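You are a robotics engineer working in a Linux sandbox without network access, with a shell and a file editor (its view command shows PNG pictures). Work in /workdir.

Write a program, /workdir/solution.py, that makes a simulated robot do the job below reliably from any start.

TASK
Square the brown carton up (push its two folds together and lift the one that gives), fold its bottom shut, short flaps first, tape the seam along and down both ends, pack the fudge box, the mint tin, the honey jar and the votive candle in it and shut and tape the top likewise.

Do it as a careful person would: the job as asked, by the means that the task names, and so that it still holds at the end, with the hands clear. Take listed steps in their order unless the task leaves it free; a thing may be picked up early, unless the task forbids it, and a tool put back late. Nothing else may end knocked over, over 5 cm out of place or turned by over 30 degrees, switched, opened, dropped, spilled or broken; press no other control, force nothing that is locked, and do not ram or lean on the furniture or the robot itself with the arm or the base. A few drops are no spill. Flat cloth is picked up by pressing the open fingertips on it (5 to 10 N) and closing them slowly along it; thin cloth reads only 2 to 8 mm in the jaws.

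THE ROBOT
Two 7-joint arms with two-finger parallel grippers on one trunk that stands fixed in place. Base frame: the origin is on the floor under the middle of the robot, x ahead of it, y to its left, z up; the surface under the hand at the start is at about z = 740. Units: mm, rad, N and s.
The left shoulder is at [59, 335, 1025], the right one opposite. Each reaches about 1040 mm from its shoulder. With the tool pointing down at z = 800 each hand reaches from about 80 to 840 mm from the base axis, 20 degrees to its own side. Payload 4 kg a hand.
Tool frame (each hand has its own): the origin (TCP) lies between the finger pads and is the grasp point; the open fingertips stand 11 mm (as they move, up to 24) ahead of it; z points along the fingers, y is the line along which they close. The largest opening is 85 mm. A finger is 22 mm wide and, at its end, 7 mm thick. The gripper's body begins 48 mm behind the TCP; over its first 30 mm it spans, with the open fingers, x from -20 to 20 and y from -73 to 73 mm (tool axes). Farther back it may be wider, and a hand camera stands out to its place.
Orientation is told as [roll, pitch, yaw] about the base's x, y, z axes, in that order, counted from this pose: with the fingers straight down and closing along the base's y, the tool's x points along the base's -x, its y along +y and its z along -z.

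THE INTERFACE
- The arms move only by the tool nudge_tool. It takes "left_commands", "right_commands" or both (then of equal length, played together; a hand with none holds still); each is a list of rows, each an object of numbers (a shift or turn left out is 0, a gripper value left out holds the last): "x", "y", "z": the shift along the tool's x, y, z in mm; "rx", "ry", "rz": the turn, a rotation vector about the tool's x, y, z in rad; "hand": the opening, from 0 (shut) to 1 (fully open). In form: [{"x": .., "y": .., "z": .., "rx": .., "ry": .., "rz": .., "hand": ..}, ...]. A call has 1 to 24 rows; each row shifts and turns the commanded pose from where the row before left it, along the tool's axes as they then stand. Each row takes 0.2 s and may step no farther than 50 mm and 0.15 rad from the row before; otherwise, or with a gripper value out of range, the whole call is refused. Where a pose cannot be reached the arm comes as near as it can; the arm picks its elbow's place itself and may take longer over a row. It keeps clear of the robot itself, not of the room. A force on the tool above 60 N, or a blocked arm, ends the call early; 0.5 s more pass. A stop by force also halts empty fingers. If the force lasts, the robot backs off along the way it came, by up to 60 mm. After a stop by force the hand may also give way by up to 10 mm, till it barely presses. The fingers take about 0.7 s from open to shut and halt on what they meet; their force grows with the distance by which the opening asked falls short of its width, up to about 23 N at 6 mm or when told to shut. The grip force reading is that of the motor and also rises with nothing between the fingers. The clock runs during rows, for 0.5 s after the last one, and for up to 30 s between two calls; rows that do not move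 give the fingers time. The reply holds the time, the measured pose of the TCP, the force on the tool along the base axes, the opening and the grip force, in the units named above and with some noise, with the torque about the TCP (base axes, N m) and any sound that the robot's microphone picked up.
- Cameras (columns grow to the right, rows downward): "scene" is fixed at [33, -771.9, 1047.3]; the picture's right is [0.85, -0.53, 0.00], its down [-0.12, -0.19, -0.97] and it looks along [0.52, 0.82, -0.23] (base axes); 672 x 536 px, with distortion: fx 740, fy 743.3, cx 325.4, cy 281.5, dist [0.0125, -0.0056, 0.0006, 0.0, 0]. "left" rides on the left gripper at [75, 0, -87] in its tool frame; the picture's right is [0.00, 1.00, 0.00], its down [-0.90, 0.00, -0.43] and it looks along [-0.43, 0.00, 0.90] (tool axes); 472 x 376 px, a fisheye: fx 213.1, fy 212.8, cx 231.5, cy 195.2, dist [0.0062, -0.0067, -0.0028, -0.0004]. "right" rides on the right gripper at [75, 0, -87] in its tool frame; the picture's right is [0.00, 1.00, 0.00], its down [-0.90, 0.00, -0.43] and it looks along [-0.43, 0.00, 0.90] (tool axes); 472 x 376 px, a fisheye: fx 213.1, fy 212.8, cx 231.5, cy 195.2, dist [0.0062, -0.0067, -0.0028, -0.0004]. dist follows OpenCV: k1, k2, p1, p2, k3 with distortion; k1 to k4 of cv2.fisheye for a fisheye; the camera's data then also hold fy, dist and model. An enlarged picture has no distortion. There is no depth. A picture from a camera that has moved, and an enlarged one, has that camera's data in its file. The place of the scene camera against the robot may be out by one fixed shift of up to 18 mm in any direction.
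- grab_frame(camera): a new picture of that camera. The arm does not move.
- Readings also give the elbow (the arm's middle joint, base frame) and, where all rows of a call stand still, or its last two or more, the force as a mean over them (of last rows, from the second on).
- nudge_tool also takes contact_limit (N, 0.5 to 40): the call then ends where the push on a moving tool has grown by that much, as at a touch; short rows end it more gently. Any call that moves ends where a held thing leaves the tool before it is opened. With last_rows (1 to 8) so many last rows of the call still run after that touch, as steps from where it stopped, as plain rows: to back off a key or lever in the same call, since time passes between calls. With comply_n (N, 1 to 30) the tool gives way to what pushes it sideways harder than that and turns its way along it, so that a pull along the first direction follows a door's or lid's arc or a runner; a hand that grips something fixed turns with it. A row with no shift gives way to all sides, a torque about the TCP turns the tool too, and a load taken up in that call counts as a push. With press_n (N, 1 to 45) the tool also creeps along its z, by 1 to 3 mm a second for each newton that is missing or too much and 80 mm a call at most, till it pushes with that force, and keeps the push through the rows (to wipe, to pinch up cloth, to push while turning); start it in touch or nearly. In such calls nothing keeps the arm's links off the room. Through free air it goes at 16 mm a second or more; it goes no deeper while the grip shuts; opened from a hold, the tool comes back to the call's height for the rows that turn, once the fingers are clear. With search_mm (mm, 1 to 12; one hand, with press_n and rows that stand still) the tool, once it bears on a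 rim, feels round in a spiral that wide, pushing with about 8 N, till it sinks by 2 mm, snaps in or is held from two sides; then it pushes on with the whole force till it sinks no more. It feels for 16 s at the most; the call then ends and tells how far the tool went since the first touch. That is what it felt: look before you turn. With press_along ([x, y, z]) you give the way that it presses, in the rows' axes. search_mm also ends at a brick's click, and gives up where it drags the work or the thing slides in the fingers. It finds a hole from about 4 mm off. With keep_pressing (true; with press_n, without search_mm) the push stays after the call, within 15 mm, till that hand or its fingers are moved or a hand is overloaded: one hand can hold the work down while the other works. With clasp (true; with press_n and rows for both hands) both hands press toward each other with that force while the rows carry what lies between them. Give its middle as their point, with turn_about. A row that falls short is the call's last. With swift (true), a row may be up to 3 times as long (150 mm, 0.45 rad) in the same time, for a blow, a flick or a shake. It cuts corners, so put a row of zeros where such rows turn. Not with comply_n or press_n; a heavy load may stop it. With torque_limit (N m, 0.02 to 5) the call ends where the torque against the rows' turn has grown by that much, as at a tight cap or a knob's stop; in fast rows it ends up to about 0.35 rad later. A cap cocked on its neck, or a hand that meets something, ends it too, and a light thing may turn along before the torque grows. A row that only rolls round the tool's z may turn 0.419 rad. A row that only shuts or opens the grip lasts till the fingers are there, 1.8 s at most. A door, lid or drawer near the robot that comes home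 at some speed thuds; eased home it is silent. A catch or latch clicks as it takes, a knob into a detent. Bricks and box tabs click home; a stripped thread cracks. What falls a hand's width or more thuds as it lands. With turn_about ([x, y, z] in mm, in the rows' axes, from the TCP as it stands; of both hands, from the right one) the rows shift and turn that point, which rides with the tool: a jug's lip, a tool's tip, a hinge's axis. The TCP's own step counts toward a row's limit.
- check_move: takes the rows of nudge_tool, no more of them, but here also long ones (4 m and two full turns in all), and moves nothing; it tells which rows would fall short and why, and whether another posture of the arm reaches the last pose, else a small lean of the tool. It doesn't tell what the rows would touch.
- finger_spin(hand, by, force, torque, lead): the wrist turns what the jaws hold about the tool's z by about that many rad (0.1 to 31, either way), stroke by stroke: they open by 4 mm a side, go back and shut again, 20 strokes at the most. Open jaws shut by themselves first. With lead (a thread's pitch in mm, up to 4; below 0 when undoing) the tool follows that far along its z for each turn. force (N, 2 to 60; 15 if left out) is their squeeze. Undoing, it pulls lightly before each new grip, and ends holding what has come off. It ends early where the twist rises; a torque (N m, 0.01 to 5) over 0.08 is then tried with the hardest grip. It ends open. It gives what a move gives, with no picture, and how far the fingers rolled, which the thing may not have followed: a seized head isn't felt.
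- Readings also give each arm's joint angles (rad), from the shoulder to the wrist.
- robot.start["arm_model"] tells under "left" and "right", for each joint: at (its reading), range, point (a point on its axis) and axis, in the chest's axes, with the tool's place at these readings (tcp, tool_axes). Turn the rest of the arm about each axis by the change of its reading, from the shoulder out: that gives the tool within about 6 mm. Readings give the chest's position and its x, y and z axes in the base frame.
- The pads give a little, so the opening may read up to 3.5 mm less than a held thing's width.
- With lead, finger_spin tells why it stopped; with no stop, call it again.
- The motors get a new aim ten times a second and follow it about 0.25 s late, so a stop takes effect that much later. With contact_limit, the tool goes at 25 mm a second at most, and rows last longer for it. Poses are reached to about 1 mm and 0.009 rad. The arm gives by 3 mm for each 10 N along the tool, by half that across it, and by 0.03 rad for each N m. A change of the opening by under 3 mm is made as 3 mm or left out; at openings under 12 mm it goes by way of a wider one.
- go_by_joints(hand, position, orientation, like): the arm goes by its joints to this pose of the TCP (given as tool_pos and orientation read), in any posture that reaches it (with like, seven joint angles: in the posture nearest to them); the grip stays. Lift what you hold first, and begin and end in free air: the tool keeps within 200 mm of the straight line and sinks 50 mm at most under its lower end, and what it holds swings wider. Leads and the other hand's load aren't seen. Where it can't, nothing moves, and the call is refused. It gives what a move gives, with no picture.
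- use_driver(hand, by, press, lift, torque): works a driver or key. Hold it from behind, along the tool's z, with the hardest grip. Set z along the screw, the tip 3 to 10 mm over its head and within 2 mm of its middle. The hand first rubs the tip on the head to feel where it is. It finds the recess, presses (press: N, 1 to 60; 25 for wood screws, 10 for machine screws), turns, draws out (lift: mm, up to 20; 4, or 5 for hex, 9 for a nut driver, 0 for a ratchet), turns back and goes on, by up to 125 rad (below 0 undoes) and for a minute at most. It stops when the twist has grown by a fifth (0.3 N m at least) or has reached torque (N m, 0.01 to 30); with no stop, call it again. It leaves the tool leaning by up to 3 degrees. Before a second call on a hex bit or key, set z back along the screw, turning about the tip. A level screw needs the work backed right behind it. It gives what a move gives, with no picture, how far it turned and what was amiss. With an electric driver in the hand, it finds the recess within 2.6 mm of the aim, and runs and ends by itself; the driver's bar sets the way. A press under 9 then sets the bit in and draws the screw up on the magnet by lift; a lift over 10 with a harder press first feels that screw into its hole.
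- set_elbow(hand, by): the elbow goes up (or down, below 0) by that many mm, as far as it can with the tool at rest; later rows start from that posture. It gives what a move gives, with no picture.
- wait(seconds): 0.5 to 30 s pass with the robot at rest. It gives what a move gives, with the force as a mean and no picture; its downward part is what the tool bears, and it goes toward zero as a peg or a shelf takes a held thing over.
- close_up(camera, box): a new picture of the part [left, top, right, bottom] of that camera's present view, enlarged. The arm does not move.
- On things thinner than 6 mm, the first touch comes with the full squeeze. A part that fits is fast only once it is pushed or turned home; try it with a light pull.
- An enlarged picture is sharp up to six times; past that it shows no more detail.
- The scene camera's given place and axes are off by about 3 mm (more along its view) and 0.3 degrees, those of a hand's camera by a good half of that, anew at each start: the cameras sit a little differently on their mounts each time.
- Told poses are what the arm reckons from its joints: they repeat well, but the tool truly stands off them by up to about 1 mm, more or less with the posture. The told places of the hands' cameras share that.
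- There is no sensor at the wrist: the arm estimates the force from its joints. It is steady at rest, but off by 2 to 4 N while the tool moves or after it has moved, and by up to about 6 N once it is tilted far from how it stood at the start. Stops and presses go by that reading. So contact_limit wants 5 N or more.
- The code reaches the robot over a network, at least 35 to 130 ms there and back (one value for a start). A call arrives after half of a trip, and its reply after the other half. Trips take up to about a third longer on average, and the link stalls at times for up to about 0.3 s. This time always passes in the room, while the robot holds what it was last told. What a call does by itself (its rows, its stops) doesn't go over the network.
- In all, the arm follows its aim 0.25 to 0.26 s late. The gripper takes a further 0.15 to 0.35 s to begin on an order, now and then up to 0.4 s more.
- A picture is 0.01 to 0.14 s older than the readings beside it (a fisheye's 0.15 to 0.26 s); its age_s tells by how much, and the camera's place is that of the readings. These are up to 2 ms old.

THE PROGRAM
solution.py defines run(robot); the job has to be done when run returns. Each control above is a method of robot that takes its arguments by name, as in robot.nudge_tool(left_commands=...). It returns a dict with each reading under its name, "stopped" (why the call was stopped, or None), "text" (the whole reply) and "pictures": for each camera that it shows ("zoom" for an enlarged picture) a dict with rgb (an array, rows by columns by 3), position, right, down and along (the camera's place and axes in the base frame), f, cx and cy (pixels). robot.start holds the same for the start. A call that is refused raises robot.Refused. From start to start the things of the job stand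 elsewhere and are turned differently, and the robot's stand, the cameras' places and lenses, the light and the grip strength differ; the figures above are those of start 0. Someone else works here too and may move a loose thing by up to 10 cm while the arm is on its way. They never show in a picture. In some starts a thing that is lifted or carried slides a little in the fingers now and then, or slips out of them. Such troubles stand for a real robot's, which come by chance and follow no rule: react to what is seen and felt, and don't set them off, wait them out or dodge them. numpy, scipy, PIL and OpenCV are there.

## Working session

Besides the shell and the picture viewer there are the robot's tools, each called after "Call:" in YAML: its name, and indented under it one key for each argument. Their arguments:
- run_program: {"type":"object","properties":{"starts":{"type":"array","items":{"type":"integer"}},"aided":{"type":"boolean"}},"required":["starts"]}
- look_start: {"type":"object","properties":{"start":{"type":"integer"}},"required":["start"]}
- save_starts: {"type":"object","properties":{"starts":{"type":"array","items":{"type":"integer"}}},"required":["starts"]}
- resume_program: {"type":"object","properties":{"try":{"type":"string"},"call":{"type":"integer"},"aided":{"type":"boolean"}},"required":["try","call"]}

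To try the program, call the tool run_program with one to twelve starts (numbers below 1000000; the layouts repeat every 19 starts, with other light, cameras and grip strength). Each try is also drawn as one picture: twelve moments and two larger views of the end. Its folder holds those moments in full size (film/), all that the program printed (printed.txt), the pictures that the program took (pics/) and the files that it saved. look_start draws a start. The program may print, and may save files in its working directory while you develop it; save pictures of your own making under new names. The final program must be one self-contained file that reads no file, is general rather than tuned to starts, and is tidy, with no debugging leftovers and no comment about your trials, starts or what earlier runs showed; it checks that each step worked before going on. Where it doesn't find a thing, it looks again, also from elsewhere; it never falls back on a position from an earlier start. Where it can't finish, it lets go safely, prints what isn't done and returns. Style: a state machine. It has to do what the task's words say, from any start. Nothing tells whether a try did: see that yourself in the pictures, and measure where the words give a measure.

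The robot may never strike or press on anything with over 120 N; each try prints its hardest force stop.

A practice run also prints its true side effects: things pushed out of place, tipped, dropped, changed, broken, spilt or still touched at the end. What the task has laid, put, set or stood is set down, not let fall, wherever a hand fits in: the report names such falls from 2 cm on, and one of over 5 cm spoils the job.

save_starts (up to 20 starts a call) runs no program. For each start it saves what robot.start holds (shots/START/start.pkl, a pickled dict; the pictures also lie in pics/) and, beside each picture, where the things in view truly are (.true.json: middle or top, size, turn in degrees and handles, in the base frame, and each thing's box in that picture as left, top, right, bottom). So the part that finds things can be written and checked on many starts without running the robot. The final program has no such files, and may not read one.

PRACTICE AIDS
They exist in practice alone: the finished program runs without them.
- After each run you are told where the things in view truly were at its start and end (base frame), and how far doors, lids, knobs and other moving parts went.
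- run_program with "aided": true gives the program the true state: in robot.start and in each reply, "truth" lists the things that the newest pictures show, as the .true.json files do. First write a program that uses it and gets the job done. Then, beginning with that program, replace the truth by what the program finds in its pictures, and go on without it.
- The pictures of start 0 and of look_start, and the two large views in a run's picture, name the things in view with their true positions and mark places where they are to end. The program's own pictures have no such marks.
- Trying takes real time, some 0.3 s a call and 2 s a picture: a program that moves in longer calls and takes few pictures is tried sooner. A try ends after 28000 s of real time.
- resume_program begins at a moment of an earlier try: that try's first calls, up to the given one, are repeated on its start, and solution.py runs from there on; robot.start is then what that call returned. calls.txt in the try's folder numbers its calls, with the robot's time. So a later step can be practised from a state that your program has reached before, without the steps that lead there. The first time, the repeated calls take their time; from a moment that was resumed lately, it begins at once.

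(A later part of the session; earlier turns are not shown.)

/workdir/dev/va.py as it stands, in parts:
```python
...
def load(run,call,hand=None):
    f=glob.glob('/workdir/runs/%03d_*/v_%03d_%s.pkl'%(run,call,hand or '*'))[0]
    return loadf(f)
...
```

```bash
cd /workdir; sed -n 761,1181p solution.py
```

```text
class Hands:
    """Both arms, moved through waypoints in the base frame."""

    def __init__(self, robot):
        self.robot, self.reading = robot, robot.start
        self.arms = {hand: Arm(robot.start, hand) for hand in HANDS}
        self.aim = {hand: self.pose(hand) for hand in HANDS}
        self.zero = {hand: np.zeros(3) for hand in HANDS}
        self.load = dict.fromkeys(HANDS)
        self.table = {}
        self.sounds = []

    def pose(self, hand):
        orientation = Rotation.from_euler("xyz", self.reading[hand + "_orientation"]).as_matrix()
        return np.array(self.reading[hand + "_tool_pos"], float), orientation @ TOOL_AT_REST

    def opening(self, hand):
        return float(np.clip(self.reading[hand + "_width"], 0, FULL_OPENING))

    def force(self, hand):
        """The force on the tool since it was last tared."""
        return np.array(self.reading[hand + "_ft_force"], float) - self.zero[hand]

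    def tare(self, hand):
        self.zero[hand] = np.array(self.reading[hand + "_ft_force"], float)

    def true_up(self, *hands):
        """In free air: take the measured pose for the aim and the measured force for none."""
        for hand in hands or HANDS:
            position, orientation = self.pose(hand)
            askew = Rotation.from_matrix(orientation.T @ self.aim[hand][1]).magnitude() > 0.015
            self.aim[hand] = position, orientation if askew else self.aim[hand][1]
            self.tare(hand)

    def wait(self, seconds):
        self.take(self.robot.wait(seconds=seconds))

    def take(self, reading):
        self.reading = reading
        self.sounds += re.findall(r"heard: ([^\n]*)", reading["text"])

    def heard(self, sound):
        return any(sound in line for line in self.sounds)

    def view(self, hand, picture):
        view = View(picture, self.table.get(hand), *self.pose(hand), self.opening(hand), bool(self.load[hand]))
        self.table[hand] = view.reference
        return view

    def look(self, *hands):
        self.wait(0.5)
        return [self.view(hand, self.robot.grab_frame(camera=hand)["pictures"][hand]) for hand in hands]

    def grip(self, hand, opening):
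        self.go(**{hand: [(*self.aim[hand], opening)]})
        self.wait(0.5)

    def joints(self, hand):
        return np.array(self.reading[hand + "_joint angles"], float)

    def astray(self, hand):
        """Whether an arm with its fingers down is far from its usual posture."""
        return np.any(np.abs(self.joints(hand) - USUAL_POSTURE) > POSTURE_SLACK)

    def go_by_joints(self, hand, position, orientation):
        """Bring the hand to a pose in free air, with the arm in its usual posture."""
        angles = Rotation.from_matrix(orientation @ TOOL_AT_REST).as_euler("xyz")
        self.take(self.robot.go_by_joints(hand=hand, position=position.tolist(), orientation=angles.tolist(),
                                          like=USUAL_POSTURE))
        self.true_up(hand)

    def elbow_to(self, hand, height=math.inf):
        """Swing an elbow towards that height, or to the top; one order takes it only part of the way."""
        for _ in range(3):
            before = self.reading[hand + "_elbow"][2]
            if abs(height - before) < 12:
                return
            with suppress(self.robot.Refused):
                self.take(self.robot.set_elbow(hand=hand, by=float(np.clip(height - before, -150, 150))))
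            if abs(self.reading[hand + "_elbow"][2] - before) < 12:
                return

    def eased(self, hand, waypoint):
        return self.arms[hand].eased(waypoint)

    def strain(self, pairs):
        return sum(self.arms[hand].strain(way) for hand, way in zip(HANDS, zip(*pairs)))

    def shifted(self, hand, shift, *opening):
        return (self.aim[hand][0] + shift, self.aim[hand][1], *opening)

    def both(self, pairs, **options):
        """Go through pairs of (left, right) waypoints."""
        return self.go([pair[0] for pair in pairs], [pair[1] for pair in pairs], **options)

    def reach(self, pair):
        """Go to a pair of waypoints in stages, and lift an elbow that swings out till its wrist straightens."""
        legs = [self.legs(hand, [waypoint])[0] for hand, waypoint in zip(HANDS, pair)]
        for share in (1 / 3, 2 / 3, 1):
            self.both([[leg.pose(share) for leg in legs]])
            for hand in HANDS:
                if abs(self.joints(hand)[5]) < 1:
                    self.elbow_to(hand)

    def go(self, left=(), right=(), step=48.0, spin=8.3, touch=None):
        """Go through the waypoints, the hands reaching their k-th ones together.

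        No row is longer than step or turns by more than spin. With touch, a push of that
        many N ends the move, and the result is False.
        """
        legs = {hand: self.legs(hand, way) for hand, way in zip(HANDS, (left, right)) if len(way)}
        poses = {hand: [] for hand in legs}
        for together in zip_longest(*legs.values()):
            count = max(max(1, math.ceil(max(leg.length / step, leg.angle / spin) - 1e-6))
                        for leg in together if leg)
            for hand, leg in zip(legs, together):
                poses[hand] += [leg.pose((k + 1) / count) if leg else poses[hand][-1] for k in range(count)]
        return self.play(poses, touch)

    def legs(self, hand, way):
        """The legs between the waypoints: the long way round where the wrist's stop is between."""
        arm, legs = self.arms[hand], []
        roll = arm.roll_sense * math.degrees(self.joints(hand)[6])
        for start, end in zip([self.aim[hand], *way], way):
            leg = Leg(start, end)
            roll += leg.twist
            if end[1][2, 2] < -0.8:
                wanted = arm.roll(*end[:2])
                turns = round((wanted - roll) / 360)
                if leg.angle > 40:
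                    leg.twist, roll = leg.twist + 360 * turns, wanted
                else:
                    roll = wanted - 360 * turns
            legs.append(leg)
        return legs

    def rows(self, hand, poses):
        """The rows that lead from the hand's aim through the poses."""
        rows = []
        for position, orientation, *opening in poses:
            here, axes = self.aim[hand]
            change = [*axes.T @ (position - here), *Rotation.from_matrix(axes.T @ orientation).as_rotvec()]
            rows.append(dict(zip(("x", "y", "z", "rx", "ry", "rz"), map(float, change))))
            if opening:
                rows[-1]["hand"] = min(1.0, opening[0] / FULL_OPENING)
            self.aim[hand] = position, orientation
        return rows

    def play(self, poses, touch):
        """Send the poses, 24 to a call; a row that falls a little short does not end the move."""
        for first in range(0, max(map(len, poses.values()), default=0), 24):
            commands = {hand + "_commands": self.rows(hand, way[first:first + 24]) for hand, way in poses.items()}
            self.take(self.robot.nudge_tool(**commands, **({"contact_limit": touch} if touch else {})))
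            stop = self.reading["stopped"] or ""
            short = re.search(r".*out of reach.*short by (\S+) mm and (\S+) rad.*", self.reading["text"])
            if not (stop or short):
                continue
            aims = self.aim
            self.aim = {hand: self.pose(hand) if stop or hand in poses else aims[hand] for hand in HANDS}
            if touch and "as much as was asked" in stop:
                return False
            if stop and "left the tool" not in stop:
                raise Setback(stop)
            if not stop and (float(short[1]) > 8 or float(short[2]) > 0.05):
                raise OutOfReach(short[0])
            self.wait(0.5)
            self.check_loads()
            played = first + int(re.search(r"row (\d+)", stop or short[0])[1]) - bool(stop)
            return self.go(**{hand: poses[hand][played:] if hand in poses else [aims[hand]] for hand in HANDS},
                           touch=touch)
        self.check_loads()
        return True

    def check_loads(self):
        for hand, load in self.load.items():
            if load and self.opening(hand) < 8:
                self.load[hand] = None
                raise Setback(f"the {load} slipped out of the {hand} hand")


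def above(point, distance, yaw=0.0, opening=FULL_OPENING):
    """The waypoint that has a hand's camera that far over the point."""
    return (point + Z * (distance - CAMERA_BACK) - heading(yaw) * CAMERA_OUT,
            frame(-Z, heading(yaw)), opening)


def clasp(point, along, gap, camera, slant):
    """Both shut hands at the carton's end walls, their fingers slanted about the camera's side."""
    outward, pair = np.cross(camera, along), []
    for side in (1, -1):
        axes = frame(-side * along * cos(slant) - outward * sin(slant), camera)
        upper_edge = 7 * (outward * cos(slant) - side * along * sin(slant))
        pair.append(tip_at(point + side * along * (HALF_LENGTH + gap) + 7 * outward - upper_edge, axes))
    return pair


# ---------------------------------------------------------------- the job

STEPS = ("square the carton up", "fold the bottom shut", "tape the bottom", "turn the carton over",
         *("pack the " + good.name for good in GOODS), "fold the top shut", "tape the top")
SAFE_LEVEL = TABLE + 330.0
CARRY_LIFT = 200.0
LEAST_ROOM = 6.0
DRAG = 80.0
MOST_SETBACKS = 8
GUN = "tape gun"


class Job:
    """The state machine: each state is a method that returns the name of the next one.

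    After a setback the hands let go, and the job goes on with the state named in resume.
    """

    def __init__(self, robot):
        self.robot, self.hands = robot, Hands(robot)
        self.end = "bottom"
        self.done, self.resume = [], None
        self.carton = Place(450, -150)
        self.station = self.leaflet = self.lifted_from = None
        self.gun = self.gun_home = self.gun_hang = None
        self.gun_rest, self.gun_hold = "flat", MIDDLE_HOLD
        self.goods, self.missed = {}, []
        self.side = 1

    def run(self):
        state, setbacks = "survey", Counter()
        while state:
            self.resume = state
            try:
                state = getattr(self, state)()
            except (Setback, self.robot.Refused) as setback:
                print(f"{state} ({self.end}): {setback}")
                setbacks[state, len(self.done)] += 1
                going_on = self.let_go(setback) and setbacks[state, len(self.done)] <= MOST_SETBACKS
                state = self.resume if going_on else None
        missing = [step for step in STEPS if step not in self.done]
        print("Not done: " + ", ".join(missing) if missing else "The carton is packed and taped.")

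    def tick(self, step):
        if step not in self.done:
            self.done.append(step)

    def let_go(self, cause):
        """Lay down what the hands hold and take them clear of everything; False if that fails."""
        hands = self.hands
        try:
            hands.wait(0.5)
            first, second = HANDS[::-1] if hands.load["right"] == GUN else HANDS
            with suppress(Setback):
                self.rise(first)
            self.rise(second)
            self.rise(first)
            for hand, load in hands.load.items():
                if load == GUN:
                    self.return_gun()
                elif load:
                    self.set_down(hand, self.lifted_from)
            for hand in filter(hands.astray, HANDS if isinstance(cause, OutOfReach) else ()):
                self.untwist(hand)
        except (Setback, self.robot.Refused) as setback:
            print(f"letting go: {setback}")
            return False
        return True

    def rise(self, hand):
        """Take a hand off the carton's side, or off what its fingers are round, and up."""
        hands = self.hands
        position, axes = hands.aim[hand] = hands.pose(hand)
        outside = self.carton.local(position)[:2]
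        outside -= np.clip(outside, (-HALF_WIDTH, -HALF_LENGTH), (HALF_WIDTH, HALF_LENGTH))
        if hands.load[hand] == GUN:
            position = position + 25 * self.carton.t * np.sign(outside[1]) * (position[2] < SAFE_LEVEL - 100)
        elif hands.opening(hand) < 8 and norm(outside) > 1 and position[2] < TOP[self.end] + FLAP:
            position = position + 20 * unit(outside[0] * self.carton.n + outside[1] * self.carton.t)
        height = lack(position[2], TOP[self.end] + FLAP + (190 if hands.load[hand] == GUN else 70))
        try:
            hands.go(**{hand: [(position, axes), (position + Z * height, axes)]}, step=30)
        except OutOfReach:
            hands.go(**{hand: [hands.eased(hand, (position + Z * height, plumb(axes)))]}, step=30)

    # ------------------------------------------------------------ looking

    def surroundings(self, without=None):
        """The convex parts of what stands about the carton."""
        parts = [(block(2000, 2000, 0, TABLE - 30), "table")]
        parts += leaflet_shape(*self.leaflet.values) if self.leaflet else []
        if GUN not in (without, self.hands.load["right"]):
            parts += gun_shape(self.gun_rest)(*self.gun.values)
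        for good in GOODS:
            if good.name in self.goods and good != without:
                parts += good_shape(good)(*self.goods[good.name].values)
        return parts

    def all_but(self, thing):
        """The obstacles about a thing: the standing carton and all else."""
        return Obstacles(self.surroundings(thing) + open_shape(self.end)(*self.carton.values))

    def parked(self, hand):
        y = float(np.clip(self.carton.y + SIDE[hand] * 360, -620, 620))
        return vec(380, y, SAFE_LEVEL), frame(-Z, X), FULL_OPENING

    def aside(self, hand):
        """Where a hand is well away from the carton."""
        return vec(330, SIDE[hand] * 560, SAFE_LEVEL + 30), frame(-Z, X), FULL_OPENING

    def untwist(self, hand):
        """Bring an arm back to its usual posture, off to the side; a wrist turns over best when nearly straight."""
        hands, outward, aside = self.hands, heading(SIDE[hand] * 20), self.aside(hand)[:2]
        fingers = unit(outward - 0.6 * Z)
        stretched = hands.arms[hand].shoulder + 400 * outward + 260 * Z + WRIST_BACK * fingers, frame(fingers, Z)
        for pose in (aside, stretched, aside):
            with suppress(OutOfReach):
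                hands.go(**{hand: [pose]})
            hands.elbow_to(hand)
            with suppress(self.robot.Refused):
                hands.go_by_joints(hand, *pose)
            if pose is aside and not hands.astray(hand):
                return

    def look_down(self, point, distance):
        """A picture from over the point, with the left hand parked."""
        hands = self.hands
        poses = {"left": [self.parked("left")], "right": [hands.eased("right", above(point, distance))]}
        hands.go(**poses)
        for hand in filter(hands.astray, HANDS):
            self.untwist(hand)
            hands.go(**poses)
        views = hands.look("right")
        hands.true_up()
        return views

    def overviews(self):
        """Pairs of pictures of the whole table, from one place after another."""
        hands = self.hands
        middle = vec(np.clip(self.carton.x, 380, 520), np.clip(self.carton.y, -330, -60), TABLE)
        for x, y in ((20, 0), (-70, -60), (80, 60), (-120, -330), (100, -300)):
            hands.both([[hands.eased(hand, above(middle + vec(x, y + offset, 0), 470))
                         for hand, offset in zip(HANDS, (380, -40))]])
            yield hands.look(*HANDS)

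    def locate(self, form):
        """Find the carton in that form from above; gives the fit's further values."""
        for distance, shift in ((210, 0 * X), (300, -40 * X), (330, 50 * X - 60 * Y)):
            before = self.carton
            top = before.at(0, 0, form.level) + shift + (form.half_sizes[0] - HALF_WIDTH) * X
            result = find_carton(self.look_down(top, distance), form, before, 170)
            if result:
                self.carton = carton_place(result)
                if norm(self.carton.foot - before.foot) < 60:
                    return result.values[3:]
        raise Setback(f"the carton is not seen {form.name}")

    def see_carton(self, hand, form):
        """Find the carton with one hand alone, which may be loaded; gives the picture."""
        pose = above(self.carton.at(0, 0, form.level), 210)[:2]
        self.hands.go(**{hand: [self.hands.eased(hand, pose)]}, step=40)
        views = self.hands.look(hand)
        result = find_carton(views, form, self.carton, 170)
        if not result:
            raise Setback(f"the carton is not seen {form.name}")
        self.carton = carton_place(result)
        return views[0]

    def at_station(self):
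        return self.carton.close_to(self.station, 40, 12)

    def locate_at_station(self, form):
        """Find the standing carton, and carry it back if it has been pushed off its station."""
        self.locate(form)
        if not self.at_station():
            self.carry(form, TABLE + 90, 42)
            self.locate(form)

    def glance(self, form):
        """With both hands at the carton, see that it is still where they expect it."""
        result = settle(self.hands.look(*HANDS), form.shape, self.carton, form.extra, least=0.4)
        if not result or not self.carton.close_to(Place(*result.values[:3]), 16, 5):
            raise Setback("the carton is not where the hands expect it")
        self.hands.true_up()

    def survey(self):
        """Find everything from above and choose where the carton is to stand."""
        hands = self.hands
        views = []
        if not hands.table:
            views = [hands.view(hand, self.robot.start["pictures"][hand]) for hand in HANDS]
            flat = find_carton(views, FLAT, self.carton, 350)
            self.carton = carton_place(flat) if flat else self.carton
        for fresh in self.overviews():
            views += fresh
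            flat = find_carton(fresh[1:], FLAT, self.carton, 350)
            self.carton = carton_place(flat) if flat else self.carton
            self.gun = find_gun(fresh, self.carton, 600)[0] or self.gun
            self.leaflet = find_leaflet(views, Place(700, self.carton.y), 300)
            for good in GOODS:
                place = find_good(fresh, good, Place(470, self.carton.y + 250), 380)
                self.goods.update({good.name: place} if place else {})
            if flat and self.gun and len(self.goods) == len(GOODS):
                self.side = slot_side(fresh[1:], self.carton)
                self.station = self.choose_station(views)
                return "square_up"
        raise Setback("the carton, the tape gun or one of the goods is not found")

    def reassess(self):
        """See from several places how far the carton has been erected, and go on from there."""
        forms = {"survey": FLAT, "stand_up": TUBE, "fold_short": open_form("bottom")}
        centre = self.carton.at(0, 0, TABLE)
        views = self.look_down(centre + 30 * X + 70 * Y, 480)
        for shift in (-70 * Y, 70 * X):
            views = views[-1:] + self.look_down(centre + shift, 480)
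            fits = {}
            for state, form in forms.items():
                rough = find_carton(views, form, self.carton, 200)
                fits[state] = rough and settle(views, form.shape, carton_place(rough), form.extra)
            if any(fits.values()):
                state = max(filter(fits.get, fits), key=lambda name: fits[name].support)
                self.carton = carton_place(fits[state])
                return state
        raise Setback("the carton is neither flat nor squared up")
```

```bash
cd /workdir/runs; for f in 0[6-9][0-9]_start*/printed.txt; do if grep -qE "(fudge box|mint tin|honey jar|votive candle) slipped" $f; then echo "$f: $(grep -E '(fudge box|mint tin|honey jar|votive candle)' $f | sed -e 's/pack (top): the //' | tr '\n' ';' | cut -c1-260)"; fi; done; ls 097_start214; head -3 097_start214/calls.txt | cut -c1-300
```

```text
064_start50/printed.txt: fudge box slipped out of the left hand;votive candle met something on its way into the carton;votive candle has been moved;
064_start56/printed.txt: mint tin slipped out of the right hand;mint tin is not where it was;mint tin is not where it was;mint tin is not where it was;mint tin is not where it was;mint tin is not where it was;mint tin is not where it was;Not done: pack the mint tin, pack the honey jar
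064_start65/printed.txt: fudge box slipped out of the left hand;fudge box is not where it was;fingers met something at the fudge box;fingers met something at the fudge box;fingers met something at the fudge box;fingers met something at the fudge box;fingers met something at the fudge 
064_start66/printed.txt: mint tin has been moved;mint tin slipped out of the left hand;
071_start79/printed.txt: mint tin slipped out of the left hand;mint tin has been moved;
078_start109/printed.txt: mint tin slipped out of the left hand;votive candle has been moved;
078_start110/printed.txt: mint tin slipped out of the left hand;
080_start123/printed.txt: fudge box slipped out of the left hand;fudge box slipped out of the left hand;
083_start133/printed.txt: mint tin slipped out of the left hand;honey jar has been moved;
083_start135/printed.txt: fudge box slipped out of the right hand;fudge box cannot be grasped where it lies;
083_start139/printed.txt: mint tin slipped out of the left hand;
086_start144/printed.txt: fudge box slipped out of the left hand;fudge box slipped out of the left hand;
088_start158/printed.txt: honey jar slipped out of the left hand;honey jar has been moved;
089_start173/printed.txt: votive candle slipped out of the right hand;
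090_start187/printed.txt: fudge box slipped out of the left hand;
090_start189/printed.txt: honey jar slipped out of the left hand;honey jar is not where it was;seek_good (top): the honey jar is not found;seek_good (top): the honey jar is not found;seek_good (top): the honey jar is not found;seek_good (top): the honey jar is not found;seek_good (top)
095_start155/printed.txt: mint tin slipped out of the left hand;mint tin is not where it was;honey jar slipped out of the left hand;honey jar is not where it was;
097_start214/printed.txt: fudge box slipped out of the left hand;votive candle slipped out of the right hand;votive candle is not where it was;
calls.txt
film
film.png
pics
printed.txt
solution.py
1 7.1 s nudge_tool
2 8.1 s wait
3 8.2 s grab_frame
```

```bash
cd /workdir/dev; cat dbg.py; cat xtip.py; cat pp.py; cat vv.py; cat va.py
```

```text
# ======== development harness (not part of the solution)
import pickle, base64, traceback
np.set_printoptions(precision=1, suppress=True, linewidth=200)
_F=[]
def log(*a):
    if not _F: _F.append(open('log.txt','w'))
    print(*a,file=_F[0],flush=True)
class _Spy:
    def __init__(s,r): s.r=r; s.start=r.start; s.Refused=r.Refused; s.n=CALL; s.last=r.start; s.job=None; s.P={}; s.K=set()
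    def __getattr__(s,name):
        def f(**kw):
            s.n+=1; r=getattr(s.r,name)(**kw); s.last=r
            if name=='check_move': pass
            elif name!='grab_frame': s.line(name,r,kw)
            else: s.seen(r,kw['camera'])
            return r
        return f
    def things(s,r):
        t=r.get('truth') or []; t=t['things'] if isinstance(t,dict) else t
        return {x['name'].replace('brown carton ','').replace(' flap',''):x for x in t}
    def carton(s,T):
        c=T.get('brown carton')
        if not c: return ''
        out=''
        if 'left wall' in T and 'right wall' in T:
            m=(np.array(T['left wall']['centre'])+T['right wall']['centre'])/2; out='C(%.0f %.0f %.0f)'%tuple(m)
        out+=' y%d t%d '%(c['yaw']+90,c['tilt'])
        e=s.job.end[0]
        return out+' '.join('%s=%d'%(''.join(w[0] for w in n.split()),x['now']) for n,x in sorted(T.items()) if 'now' in x and (n=='right wall' or n.split()[1][0]==e and abs(x['now'])>=1))
    def line(s,name,r,kw):
        fr=[f for f in traceback.extract_stack() if f.name in vars(Job) and f.name not in('run','step')]
        H=s.job.hands; out=''
        for n,x in s.things(r).items():
            if n in('fudge box','mint tin','honey jar','votive candle','green tape gun','leaflet'):
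                c=np.array(x['centre'],float); o=s.P.get(n); held=[h for h in HANDS if H.load[h] and H.load[h] in n]
                if held:
                    p,R=np.array(r[held[0]+'_tool_pos']),Rotation.from_euler('xyz',r[held[0]+'_orientation']).as_matrix()@np.diag([-1.,1,-1]); c=R.T@(c-p); key=n+' held'; o=s.P.get(key); s.P.pop(n,None)
                    if o is None or norm(c-o)>3: log('    HELD',n,c,'tilt',x.get('tilt')); s.P[key]=c
                else:
                    s.P.pop(n+' held',None)
                    if o is None and c[2]<800 and n in s.K or o is not None and norm(c-o)>3: log('    MOVED' if o is not None else '    LAID',n,o,c,'yaw',x.get('yaw'),'tilt',x.get('tilt'))
                    if o is None or norm(c-o)>3: s.P[n]=c
                    s.K.add(n)
        for h in HANDS:
            if h+'_commands' in kw or kw.get('hand')==h:
                out+=' %s F[%.0f %.0f %.0f] e[%.0f %.0f %.0f] g%.0f q[%s] E[%.0f %.0f %.0f]'%(h[0].upper(),*(np.array(r[h+'_ft_force'])-H.zero[h]),*(np.array(r[h+'_tool_pos'])-H.aim[h][0]),r[h+'_width'],' '.join('%.1f'%v for v in r[h+'_joint angles']),*r[h+'_elbow'])
        txt=[l for l in r['text'].split('\n') if not l.startswith(('time_s','left_','right_','chest','left joints','right joints','stops so far'))]
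        if out or txt: log(' #%d t%.0f %s:%d'%(s.n,r['time_s'],fr[-1].name if fr else '',fr[-1].lineno if fr else 0),out,s.carton(s.things(r)) if TRUTH else '',*['\n    TXT '+t[:300] for t in txt])
    def seen(s,r,cam): s.T=s.things(r); log(' #%d pic %s'%(s.n,cam),s.carton(s.T))
_fit=fit
def fit(views,shape,values,*a,**k):
    r=_fit(views,shape,values,*a,**k); nm=shape.__qualname__.split('.')[0]
    log('   fit',nm,r.values,'s%.2f'%r.support,'d',r.doubt)
    if DRAW:
        for v in views:
            im=(v.picture['rgb']*(0.6+0.4*v.layers['seen'][...,None])).astype(np.uint8); im=cv2.resize(im,None,fx=1.5,fy=1.5); ps=shape(*r.values)
            for (pts,_),(i,j,sh,n) in zip(ps,silhouette(v,ps)):
                for u,w in v.project(pts[i]*(1-sh)+pts[j]*sh): cv2.circle(im,(int((u+.5)*1.5),int((w+.5)*1.5)),0,(255,0,255),1)
            _N[0]+=1; cv2.imwrite('fit_%03d_%s.jpg'%(_N[0],nm),im[...,::-1])
    return r
_N=[0]
_look=Hands.look
def _lk(self,*hs):
    V=_look(self,*hs)
    for h,v in zip(hs,V): pickle.dump((dict(v.picture),self.table[h],*self.pose(h),self.opening(h),{x:self.pose(x) for x in HANDS},getattr(self.robot,'T',None)),open('v_%03d_%s.pkl'%(self.robot.n,h),'wb'))
    return V
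Hands.look=_lk
def run(robot):
    spy=_Spy(robot); job=spy.job=Job(spy)
    first=[None]
    if BLOB:
        d=pickle.loads(base64.b64decode(BLOB)); first[0]=d.pop('_state'); h=d.pop('_hands')
        dec=lambda v:Place(*v[1]) if isinstance(v,tuple) and v and isinstance(v[0],str) and v[0]=='P' else {k:dec(x) for k,x in v.items()} if isinstance(v,dict) else v
        job.__dict__.update(dec(d)); job.gun_hold=Hold(*job.gun_hold); first[0]='spot_gun' if first[0]=='tape' else first[0]; job.hands.table=h['table']; job.hands.load=h['load']
    def wrap_state(state):
        step=getattr(job,state)
        def st():
            if first[0]:
                nxt,first[0]=first[0],None; return nxt
            enc=lambda v:('P',v.values) if isinstance(v,Place) else tuple(v) if isinstance(v,Hold) else {k:enc(x) for k,x in v.items()} if isinstance(v,dict) else v
            d=enc({k:v for k,v in job.__dict__.items() if k not in('robot','hands') and not callable(v)}); d['_state']=state; d['_hands']=dict(table=job.hands.table,load=job.hands.load)
            pickle.dump(d,open('ck_%03d_%s.pkl'%(spy.n,state),'wb'))
            log('STATE',state,job.end,'call',spy.n,'carton',np.array(job.carton.values),'station',job.station and np.array(job.station.values))
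            if STOP==state+':'+job.end: return None
            try: return step()
            except Exception as e: log('SETBACK',repr(e)); raise
        setattr(job,state,st)
    for name in 'survey reassess square_up stand_up fold_short fold_long tape seek_gun spot_gun topple_gun flip_gun stand_back check_tape turn_over check_open pack seek_good right_good drag_good finish'.split(): wrap_state(name)
    job.run()

_ts=taped_share
def taped_share(*a):
    r=_ts(*a); log('   taped %.2f'%r); return r

_ci=colour_inside
def colour_inside(*a):
    r=_ci(*a); log('   inside %.2f'%r); return r
_legs=Hands.legs
def _lg(self,hand,way):
    L=_legs(self,hand,way)
    for l in L:
        if abs(l.twist)>181: log('   LONG',hand,'%.0f'%l.twist)
    return L
Hands.legs=_lg
_ut=Hands.go_by_joints
def _u(self,hand,*a): log('   UNTWIST',hand,self.reading[hand+'_joint angles']); _ut(self,hand,*a)
Hands.go_by_joints=_u

_rp=Job.pick
def _pick(self,good):
    h,y=self.choose_grasp(good); log('   ROOM',good.name,h,'%.0f %.1f'%(y,self.room_to_pick(good,self.all_but(good),y)),np.array(self.goods[good.name].values)); return _rp(self,good)
Job.pick=_pick

# ---- practice only: tip the round goods over before they are packed
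_pack=Job.pack; _tipped=set()
def _tp(self):
    good=self.next_good(); H=self.hands
    if good and not good.length and good.name not in _tipped and good.name in self.goods:
        _tipped.add(good.name); rng=np.random.default_rng(int(self.goods[good.name].x*1001))
        if rng.random()<(0.7 if good.height<30 else 0.15): log('   TIP',good.name,'lost'); self.lifted_from=self.pick_pose(good,0); return _pack(self)
        self.approach(good); p=self.goods[good.name]; things=self.all_but(good)
        for tries in range(2):
            for yaw in rng.permutation(np.arange(0,360,60)):
                hand,moves,spot=_pr(self,good,Place(p.x,p.y,yaw),things)
                if len(moves)==1: break
            if len(moves)==1 or tries: break
            hand=self.pick(good); pose=self.lifted_from; self.set_down(hand,(pose[0]+spot.foot-self.goods[good.name].foot,pose[1])); self.goods[good.name]=Place(spot.x,spot.y); self.approach(good); p=self.goods[good.name]
        if len(moves)>1: log('   TIP impossible',good.name); return _pack(self)
        mode=rng.choice(['side','turned','turned','upside'] if good.height>30 else ['side','turned']); goal,pose=moves[0]; seq=[(pose,goal)]
        if mode=='upside': seq*=2
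        a=0
        if mode=='turned':
            R0=plumb(goal[1]); c=p.at(0,0,TABLE+good.width/2+max(4,finger_length(good.width)-good.width/2+4)); a=float(rng.choice([-90,90,135,-135,180,45,-45]))
            R1=turn(Z,a)@R0
            if abs(H.arms[hand].roll(c,R1)-H.arms[hand].middle_roll)>150: R0,R1=turn(Z,180)@R0,turn(Z,180)@R1
            if min(things.room(c+Z*z,R,66) for R in(R0,R1) for z in(0,60,120))>6 and abs(H.arms[hand].roll(c,R0)-H.arms[hand].middle_roll)<160: seq.append(((c,R0),(c,R1)))
            else: a=0
        log('   TIP',good.name,mode,hand,np.array(p.values[:2]),'top towards %.0f'%wrap(yaw+a))
        self.make_way(hand)
        for pose,goal in seq:
            H.go(**{hand:[H.eased(hand,(pose[0]+Z*280,plumb(pose[1]),good.width+22)),raised(pose,CARRY_LIFT),raised(pose,70)]})
            self.feel_down(hand,pose,'tip'); self.lift_good(hand,good,pose); self.set_down(hand,goal)
        log('   TIPPED'); self.lifted_from=goal
    return _pack(self)
Job.pack=_tp
_ff=find_fallen
def find_fallen(*a):
    r=_ff(*a); log('   FALLEN',a[1].name,r and np.array(r.values)); return r
_fs=find_stray
def find_stray(*a):
    r=_fs(*a); log('   STRAY',a[1].name,r and np.array(r.values)); return r
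_tsh=top_likeness
def top_likeness(*a):
    r=_tsh(*a); log('   top %.2f'%r); return r
_pr=Job.plan_righting
def _pr2(self,*a):
    r=_pr(self,*a); log('   PLAN',r[0],len(r[1]),np.array(r[2].values)); return r
Job.plan_righting=_pr2
import sys,glob,cv2,numpy as np
# pp.py run start name... (pics of a run) -> pics/m.png
r,k=sys.argv[1:3]; d=glob.glob('/workdir/runs/%03d_start%s'%(int(r),k))[0]; ims=[]
for a in sys.argv[3:]:
    f=glob.glob(d+'/pics/%03d_%s*.png'%(int(a.rstrip('lr')),a[-1] if a[-1] in 'lr' else ''))[0]
    im=cv2.imread(f)[:,30:-30].copy(); cv2.putText(im,f.split('/')[-1][:-4],(5,15),0,0.5,(0,255,255),1); ims.append(im)
while len(ims)%3 and len(ims)>3: ims.append(0*ims[0])
cv2.imwrite('/workdir/pics/m.png',np.vstack([np.hstack(ims[i:i+3]) for i in range(0,len(ims),3)]))
import sys,pickle,glob,cv2,numpy as np
# vv.py run start call[l|r] ... [crop=N] -> pics/m.png
r,k=sys.argv[1:3]; d=glob.glob('/workdir/runs/%03d_start%s'%(int(r),k))[0]
ims=[]; crop=None
for a in sys.argv[3:]:
    if a.startswith('crop='): crop=int(a[5:])
for a in sys.argv[3:]:
    if a.startswith('crop='): continue
    h={'l':'left','r':'right'}.get(a[-1],'*'); n=int(a.rstrip('lr'))
    fs=sorted(glob.glob(d+'/v_*_%s.pkl'%h),key=lambda f:abs(int(f.split('v_')[-1][:3])-n))
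    p=pickle.load(open(fs[0],'rb')); im=p[0]['rgb']
    if crop: im=im[195-crop-20:195+crop-20,232-crop:232+crop]; im=cv2.resize(im,(420,420),interpolation=cv2.INTER_CUBIC)
    else: im=im[:,30:-30]
    im=im.copy(); cv2.putText(im,fs[0].split('/')[-1][2:-4],(5,15),0,0.5,(255,255,0),1); ims.append(im)
while len(ims)%3 and len(ims)>3: ims.append(0*ims[0])
cv2.imwrite('/workdir/pics/m.png',np.vstack([np.hstack(ims[i:i+3]) for i in range(0,len(ims),3)])[...,::-1])
# offline helpers: load saved views
import sys,pickle,glob
exec(open('/workdir/src/a_base.py').read()+open('/workdir/src/b_vision.py').read())
from PIL import Image
np.set_printoptions(precision=2,suppress=True,linewidth=200)
def load(run,call,hand=None):
    f=glob.glob('/workdir/runs/%03d_*/v_%03d_%s.pkl'%(run,call,hand or '*'))[0]
    return loadf(f)
def loadf(f):
    pic,tab,p,R,o,both,T=pickle.load(open(f,'rb')); v=View(pic,tab,p,R,o); v.both,v.T,v.pose,v.opening=both,T,(p,R),o
    return v
def draw(view,parts=(),scale=2,pts=()):
    im=(view.picture['rgb']*(0.5+0.5*view.layers['seen'][...,None])).astype(np.uint8); im=cv2.resize(im,None,fx=scale,fy=scale,interpolation=cv2.INTER_CUBIC)
    for ps in parts:
        for (P,_),(a,b,s,n) in zip(ps,silhouette(view,ps)):
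            for u,v in view.project(P[a]*(1-s)+P[b]*s): cv2.circle(im,(int((u+.5)*scale),int((v+.5)*scale)),0,(255,0,255),1)
    for P in pts:
        for u,v in view.project(P): cv2.circle(im,(int((u+.5)*scale),int((v+.5)*scale)),0,(0,255,255),1)
    return im
def save(ims,cols,name='/workdir/pics/m.png'):
    ims=list(ims); ims+=[ims[0]*0]*(-len(ims)%cols)
    Image.fromarray(np.vstack([np.hstack(ims[i:i+cols]) for i in range(0,len(ims),cols)])).save(name)
import json
TOOLCAM=np.array([[0,1,0],[-0.9026,0,-0.4305],[-0.4305,0,0.9026]])
def loadp(run,start,n,hand,opening=85,ref='first',loaded=False):
    d=glob.glob('/workdir/runs/%03d_start%s'%(run,start))[0]
    p=json.load(open(d+'/pics/%03d_%s.json'%(n,hand))); p['rgb']=np.array(Image.open(d+'/pics/%03d_%s.png'%(n,hand)).convert('RGB'))
    R=np.column_stack([p['right'],p['down'],p['along']])@TOOLCAM; pos=np.array(p['position'])-R@vec(75,0,-87)
    if isinstance(ref,str): ref=loadp(run,start,0,hand,85,None).reference
    v=View(p,ref,pos,R,opening,loaded); v.pose=(pos,R); return v
```

```bash
cd /workdir; sed -n 348,575p solution.py; sed -n 700,760p solution.py; sed -n 1515,1522p solution.py
```

```text
# ---------------------------------------------------------------- vision

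def colour_ratios(rgb):
    logs = np.log(cv2.GaussianBlur(np.asarray(rgb, np.float32) + 2, (0, 0), 0.7))
    return np.dstack([logs[..., 0] - logs[..., 1], logs[..., 1] - logs[..., 2], logs[..., 1]])


class View:
    """A picture of a hand's fisheye camera, without what the hand and its load hide.

    Its colours are taken against a reference, the table's colour in that camera.
    """

    def __init__(self, picture, reference, position, axes, opening, loaded=False):
        self.picture = picture
        self.eye = np.array(picture["position"], float)
        self.axes = np.column_stack([picture["right"], picture["down"], picture["along"]])
        self.ratios = colour_ratios(picture["rgb"])
        rows, columns = np.indices(self.ratios.shape[:2])
        seen = (np.hypot(columns - picture["cx"], rows - picture["cy"]) < 1.07 * picture["f"])
        seen = seen.astype(np.uint8)
        half, end = opening / 2, finger_length(opening)
        for s in (1, -1):
            for points in (slab((-13, 13), (s * (half - 2), s * (half + 11)), (end + 2, end - 40)),
                           np.vstack([slab((-16, 18), (s * (half - 2), s * (half + 26)), (end - 36,)),
                                      slab((-22, 22), (0, s * 80), (-70,))])):
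                self.hide(seen, position + points @ axes.T)
        self.hide(seen, position + slab((-22, 22), (-45, 45), (-45, -80)) @ axes.T)
        if loaded:
            self.hide(seen, position + slab((-50, 50), (-half - 3, half + 3), (-15, 35)) @ axes.T)
        self.layers = {"rgb": np.asarray(picture["rgb"], np.float32), "seen": seen.astype(np.float32)}
        self.reference = self.table_colour() if reference is None else reference
        self.ratios -= self.reference
        self.layers["yellow"] = self.ratios[..., 1].copy()

    def table_colour(self):
        """The colour of the table top, which is greener than most of what lies on it."""
        grid = level_grid((450, -100), 200, 550, TABLE, 10)
        colours = colour_ratios(self.sample("rgb", grid))[self.sample("seen", grid) > 0.99]
        if len(colours) < 500:
            raise Setback("the table is not in view")
        tint = np.median(colours[colours[:, 0] < np.median(colours[:, 0]), :2], axis=0)
        alike = np.linalg.norm(self.ratios[..., :2] - tint, axis=-1) < 0.1
        return np.median(self.ratios[alike & (self.layers["seen"] > 0)], axis=0)

    def hide(self, seen, points):
        cv2.fillConvexPoly(seen, cv2.convexHull(np.round(self.project(points)).astype(np.int32)), 0)

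    def project(self, points):
        p, (k1, k2, k3, k4) = self.picture, self.picture["dist"][:4]
        local = (points - self.eye) @ self.axes
        radius = np.hypot(local[..., 0], local[..., 1]) + 1e-9
        angle = np.minimum(np.arctan2(radius, local[..., 2]), 1.5)
        a2 = angle * angle
        scale = angle * (1 + a2 * (k1 + a2 * (k2 + a2 * (k3 + a2 * k4)))) / radius
        return np.stack([p["cx"] + p["f"] * local[..., 0] * scale,
                         p["cy"] + p["fy"] * local[..., 1] * scale], axis=-1)

    def pixel_size(self, points):
        return np.linalg.norm(points - self.eye, axis=1) / self.picture["f"]

    def layer(self, colour):
        """How much each pixel is of that colour, from 0 to 1."""
        if colour.startswith("not "):
            return 1 - self.layer(colour[4:])
        if colour not in self.layers:
            start, end, radius, (darkest, brightest) = COLOURS[colour]
            offset, stretch = self.ratios[..., :2] - start, np.subtract(end, start)
            share = np.clip(offset @ stretch / (stretch @ stretch), 0, 1)
            distance = np.linalg.norm(offset - share[..., None] * stretch, axis=-1)
            light = np.minimum(self.ratios[..., 2] - darkest, brightest - self.ratios[..., 2])
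            like = np.minimum(0.5 + 1.5 * (1 - distance / radius), 0.5 + 2.5 * light)
            self.layers[colour] = np.clip(like, 0, 1).astype(np.float32)
        return self.layers[colour]

    def sample(self, colour, points):
        """The layer at a two-dimensional array of points."""
        pixels = self.project(points).astype(np.float32)
        return cv2.remap(self.layer(colour), pixels[..., 0], pixels[..., 1], cv2.INTER_LINEAR)

    def share(self, colour, points):
        """How much of what is seen of the points has that colour."""
        seen = self.sample("seen", points[None])
        return float((self.sample(colour, points[None]) * seen).sum() / max(seen.sum(), 0.5 * len(points)))


def level_grid(centre, half_x, half_y, z, step):
    xs, ys = (np.arange(-(half // step), half // step + 1) * step for half in (half_x, half_y))
    return vec(centre[0], centre[1], z) + xs[:, None, None] * X + ys[None, :, None] * Y


def outline_bands(half_n, half_t, inner, gap, outer):
    """A pattern: bands inside and outside a rectangle, or a circle where half_t is None."""
    def bands(n, t):
        depth = np.hypot(n, t) - half_n if half_t is None else np.maximum(abs(n) - half_n, abs(t) - half_t)
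        return (depth < 0) & (depth > -inner), (depth > gap) & (depth < gap + outer)
    return bands, math.hypot(half_n, half_t or 0) + 1.5 * (gap + outer)


def search(views, pattern, colours, z, near, reach, yaws=(0,), step=3.0, known=None):
    """Where at height z, off the known things, the pattern's two areas best show the two colours.

    Gives the score, the place and the view.
    """
    bands, size = pattern
    grid = level_grid(near, reach + size, reach + size, z, step)
    allowed = np.abs(grid[..., :2] - near[:2]).max(axis=-1) <= reach
    if known:
        allowed[allowed] = known.distance(grid[allowed]) > 12
    window = level_grid((0, 0), size, size, 0, step)
    seen = [view.sample("seen", grid) for view in views]
    maps = [[view.sample(colour, grid) * mask for colour in colours] for view, mask in zip(views, seen)]
    best = (0.0, None, None)
    for yaw in yaws:
        kernels = [(band / band.sum()).astype(np.float32)
                   for band in bands(window @ heading(yaw), window @ heading(yaw + 90))]
        for view, mask, layers in zip(views, seen, maps):
            score = allowed.astype(np.float32)
            for kernel, layer in zip(kernels, layers):
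                score *= cv2.filter2D(layer, -1, kernel) / (0.15 + 0.85 * np.maximum(
                    cv2.filter2D(mask, -1, kernel), 0.5))
            cell = np.unravel_index(score.argmax(), score.shape)
            if score[cell] > best[0]:
                best = (float(score[cell]), Place(*grid[cell][:2], yaw), view)
    return best


def silhouette(view, parts, spacing=3.0):
    """For each part, its uncovered outline: corner pairs, shares between them and normals."""
    cones = []
    for points, _ in parts:
        rays = points - view.eye
        local = rays @ frame(rays.mean(axis=0), view.axes[:, 0])
        first = cv2.convexHull((1000 * local[:, :2] / local[:, 2:]).astype(np.float32),
                               returnPoints=False).ravel()
        second = np.roll(first, -1)
        normals = unit(np.cross(rays[first], rays[second]))
        cones.append((first, second, normals * -np.sign(normals @ rays.mean(axis=0))[:, None]))
    outlines = []
    for (points, _), (first, second, normals) in zip(parts, cones):
        lengths = np.linalg.norm(points[second] - points[first], axis=1)
        ends = np.cumsum(lengths)
        along = np.arange(spacing / 2, ends[-1], spacing)
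        edge = np.searchsorted(ends, along)
        share = (1 - (ends[edge] - along) / lengths[edge])[:, None]
        beyond = points[first[edge]] * (1 - share) + points[second[edge]] * share + 4 * normals[edge]
        bare = np.all([((beyond - view.eye) @ cone[2].T).max(axis=1) > 0 for cone in cones], axis=0)
        outlines.append((first[edge][bare], second[edge][bare], share[bare], normals[edge][bare]))
    return outlines


def edge_offsets(view, colour, points, normals, reach):
    """How far along each normal the colour ends, how clearly, and whether that is in view."""
    step = view.pixel_size(points).mean() / 2
    count, width = int(reach / step) + 3, 6
    offsets = np.arange(-count - width, count + width + 1) * step
    lines = points[:, None] + normals[:, None] * offsets[None, :, None]
    kernel = np.r_[np.ones(width), 0, -np.ones(width)][None].astype(np.float32) / width
    seen = cv2.erode(view.sample("seen", lines), np.ones((1, 2 * width + 1), np.uint8)) > 0.99
    drop = cv2.filter2D(view.sample(colour, lines), -1, kernel) * seen
    peak = (drop * (1 - 0.3 * np.abs(offsets) / offsets[-1]))[:, width:-width].argmax(axis=1) + width
    rows, window = np.arange(len(peak)), np.arange(-4, width + 1)
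    blend = view.sample("rgb", lines)[rows[:, None], peak[:, None] + window]
    blend = blend - blend[:, -1:]
    inside = (blend * blend[:, :1]).sum(axis=2) / ((blend[:, :1] ** 2).sum(axis=2) + 1e-6)
    edge = offsets[peak] + (window[0] - 0.5 + np.clip(inside, 0, 1).sum(axis=1)) * step
    return edge, drop[rows, peak], seen[:, count + width]


Fit = namedtuple("Fit", "values support doubt")
SWELL = 0.5
LEAST_SUPPORT = 0.62
WIDE_REACHES = (25, 18, 12, 8, 5, 4, 3)


def fit(views, shape, values, spread, reaches=(14, 10, 6, 4, 3)):
    """Move a shape's outline onto the edges in the views; spread is how far the values may be off.

    Blur makes an outline swell or shrink all round, which is one more unknown. The support is
    the share of the visible outline that found its edge; the doubt tells for each value how
    loosely the edges fix it.
    """
    start = np.array(values, float)
    values, prior = start.copy(), np.diag(1 / np.array([*spread, SWELL]) ** 2)
    for reach in reaches:
        parts = shape(*values)
        nudged = [shape(*(values + 0.1 * row)) for row in np.eye(len(values))]
        slopes, errors, found = [np.empty((0, len(prior)))], [[]], [np.empty(0, bool)]
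        for view in views:
            for k, (first, second, share, normals) in enumerate(silhouette(view, parts)):
                if not (len(first) and parts[k][1]):
                    continue
                points, *moved = (p[k][0][first] * (1 - share) + p[k][0][second] * share
                                  for p in (parts, *nudged))
                error, height, seen = edge_offsets(view, parts[k][1], points, normals, reach)
                columns = [((m - points) * normals).sum(axis=1) / 0.1 for m in moved]
                slopes.append(np.column_stack([*columns, view.pixel_size(points)])[seen])
                errors.append(error[seen])
                found.append(height[seen] > 0.35)
        slopes, errors, found = np.vstack(slopes), np.hstack(errors), np.hstack(found)
        if found.sum() < 12:
            return Fit(values, 0.0, np.array(spread, float))
        change = np.zeros(len(prior))
        for scale in (reach, reach / 2, reach / 3):
            weight = found / (1 + ((errors - slopes @ change) / scale) ** 2) / 4
            information = slopes.T @ (slopes * weight[:, None]) + prior
            change = np.linalg.solve(information, slopes.T @ (weight * errors) + prior @ [*(start - values), 0])
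        values = values + change[:-1]
    support = float(np.mean(found & (np.abs(errors - slopes @ change) < 3)))
    return Fit(values, support, np.sqrt(np.diag(np.linalg.inv(information)))[:-1])


def settle(views, shape, place, extra=(), least=0.5):
    """The fit of a thing on the table from a rough place on, or None if it does not hold."""
    result = fit(views, shape, (*place.values, *extra), (30, 30, 15, *[20] * len(extra)))
    return result if result.support >= least and result.doubt[:2].max() < 2.5 else None


def find_carton(views, form, near, reach):
    """The fit of the carton in that form, at the place expected or within reach of it."""
    result = settle(views, form.shape, near, form.extra, least=0.7)
    if result:
        return result
    score, place, view = search(views, outline_bands(*form.half_sizes, 10, 2, 10), ("card", "not card"),
                                form.level, near.foot, reach, range(-88, 90, 4), 4.0)
    return settle([view], form.shape, place, form.extra) if score > 0.25 else None


# ---------------------------------------------------------------- motion

class Arm:
    """What one arm can reach."""

    def __init__(self, start, hand):
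        model, chest = start["arm_model"][hand], np.array(start["chest axes"], float)
        self.shoulder = model["point"][1] @ chest + start["chest position"]
        self.roll_sense = np.sign(np.dot(model["axis"][6], model["tool_axes"][2]))
        self.middle_roll = 12.0 * SIDE[hand]

    def roll(self, position, orientation):
        """How far the wrist is rolled in a pose with the fingers down and the elbow up."""
        roll = bearing(self.wrist(position, orientation)) - bearing(orientation[:, 0])
        return self.middle_roll + wrap(roll - self.middle_roll)

    def wrist(self, position, orientation, *_):
        """Where the wrist is in that pose, from the shoulder."""
        return position - orientation[:, 2] * WRIST_BACK - self.shoulder

    def bend(self, position, orientation, *_):
        """How far the wrist is bent in that pose, with the elbow up."""
        wrist = self.wrist(position, orientation)
        up, _, outward = frame(wrist, Z).T
        along = min(1.0, (wrist @ wrist + FOREARM ** 2 - UPPER_ARM ** 2) / (2 * FOREARM * norm(wrist)))
        forearm = outward * along - up * math.sqrt(max(0.0, 1 - along ** 2))
        return math.degrees(math.acos(np.clip(forearm @ orientation[:, 2], -1, 1)))

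    def strain(self, waypoints):
        """By how much the wrist comes too near to the shoulder or too far from it, or bends too far."""
        distances = [norm(self.wrist(*waypoint)) for waypoint in waypoints]
        return (lack(min(distances), FULL_REACH[0]) + lack(FULL_REACH[1], max(distances))
                + 3 * lack(FULL_BEND, max(self.bend(*waypoint) for waypoint in waypoints)))

    def eased(self, waypoint):
        """The waypoint, shifted level as far as it takes to be within easy reach."""
        wrist = self.wrist(*waypoint)
        level = np.clip(norm(wrist[:2]), *np.sqrt(lack(wrist[2] ** 2, np.square(EASY_REACH))))
        return (waypoint[0] + (level / norm(wrist[:2]) - 1) * wrist * (1, 1, 0), *waypoint[1:])


class Leg:
    """The way between two waypoints: a straight line, a swing of the fingers and a twist about them."""

    def __init__(self, start, end):
        self.start, self.end = start, end
        axis = np.cross(start[1][:, 2], end[1][:, 2])
        self.axis = axis if norm(axis) > 1e-9 else X
        self.swing = math.degrees(math.atan2(norm(axis), start[1][:, 2] @ end[1][:, 2]))
        self.twist = bearing((turn(self.axis, self.swing) @ start[1]).T @ end[1][:, 0])
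        self.length = norm(end[0] - start[0])

    @property
    def angle(self):
        return math.hypot(self.swing, self.twist)

    def pose(self, share):
        return (self.start[0] + (self.end[0] - self.start[0]) * share,
                turn(self.axis, self.swing * share) @ self.start[1] @ turn(Z, self.twist * share), *self.end[2:])


        return "spot_gun"

    def feel_down(self, hand, waypoint, where):
        self.hands.true_up()
        if not self.hands.go(**{hand: [waypoint]}, touch=10):
            raise Setback(f"the fingers met something {where}")

    def shut_on_gun(self):
```

```bash
cd /workdir/runs/097_start214; sed -n 270,345p calls.txt | tr '\n' ';' | sed 's/nudge_tool/N/g; s/grab_frame/G/g; s/ s / /g'; echo; python3 - <<'E'
import glob,json
for f in sorted(glob.glob('pics/*_[lr]*.json'))[50:95]:
    p=json.load(open(f)); print(f[5:-5],[round(v) for v in p['position']],end=' | ')
E
```

```text
270 473.9 N;271 482.4 N;272 483.9 N;273 484.9 wait;274 486.9 N;275 489.7 N;276 490.8 wait;277 490.8 G;278 492.4 N;279 496.3 N;280 500.0 N;281 501.1 wait;282 501.1 G;283 504.0 N;284 505.1 wait;285 505.1 G;286 507.5 N;287 508.5 wait;288 508.6 G;289 510.5 N;290 511.5 wait;291 513.6 N;292 516.2 N;293 517.2 wait;294 517.3 G;295 519.9 N;296 520.9 wait;297 522.0 wait;298 523.0 N;299 523.9 N;300 524.9 N;301 525.7 N;302 526.4 N;303 529.1 N;304 530.2 wait;305 530.2 G;306 531.4 wait;307 532.3 N;308 533.9 N;309 534.9 N;310 538.2 N;311 539.2 wait;312 539.3 G;313 539.3 G;314 541.6 N;315 542.6 wait;316 542.7 G;317 542.7 G;318 545.4 N;319 546.4 wait;320 546.5 G;321 546.5 G;322 550.4 N;323 551.4 wait;324 551.5 G;325 551.5 G;326 554.2 N;327 555.2 wait;328 555.3 G;329 555.4 G;330 558.6 N;331 559.6 wait;332 559.7 G;333 560.8 wait;334 560.8 G;335 562.4 N;336 563.4 wait;337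 563.5 G;338 566.4 N;339 567.4 wait;340 567.5 G;341 567.6 G;342 568.7 N;343 572.3 N;344 580.8 wait;345 583.2 N;
303_left [310, -152, 874] | 309_left [411, -171, 1129] | 318_left [411, -171, 1130] | 324_right [319, 98, 951] | 327_right [315, 98, 896] | 330_right [316, 98, 852] | 336_right [461, -250, 1128] | 348_right [314, 99, 951] | 355_left [477, 133, 1210] | 356_right [475, -287, 1211] | 359_left [387, 72, 1210] | 360_right [386, -347, 1211] | 363_left [536, 192, 1210] | 364_right [535, -228, 1211] | 367_left [321, -152, 1210] | 368_right [338, -616, 1211] | 372_left [470, -66, 1210] | 373_right [556, -588, 1211] | 376_right [457, -248, 1129] | 378_right [457, -248, 1129] | 381_right [456, -246, 1127] | 384_left [462, -8, 1074] | 385_right [452, -486, 1073] | 393_right [456, -248, 1056] | 396_left [644, -178, 1065] | 397_right [264, -316, 1065] | 404_right [455, -248, 1057] | 409_right [310, -668, 1022] | 413_right [311, -670, 914] | 416_right [311, -671, 863] | 429_left [431, -201, 1055] | 432_left [457, -227, 1174] | 474_right [457, -246, 1056] | 476_right [457, -246, 1056] | 479_left [454, 24, 1017] | 480_right [457, -516, 1017] | 484_right [312, -670, 1024] | 491_left [476, 135, 1210] | 492_right [476, -286, 1211] | 496_right [398, -449, 1120] | 517_right [310, -670, 1023] | 521_right [313, -672, 914] | 524_right [314, -673, 863] | 537_right [314, -674, 1023] | 545_left [474, 134, 1211] | 
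```

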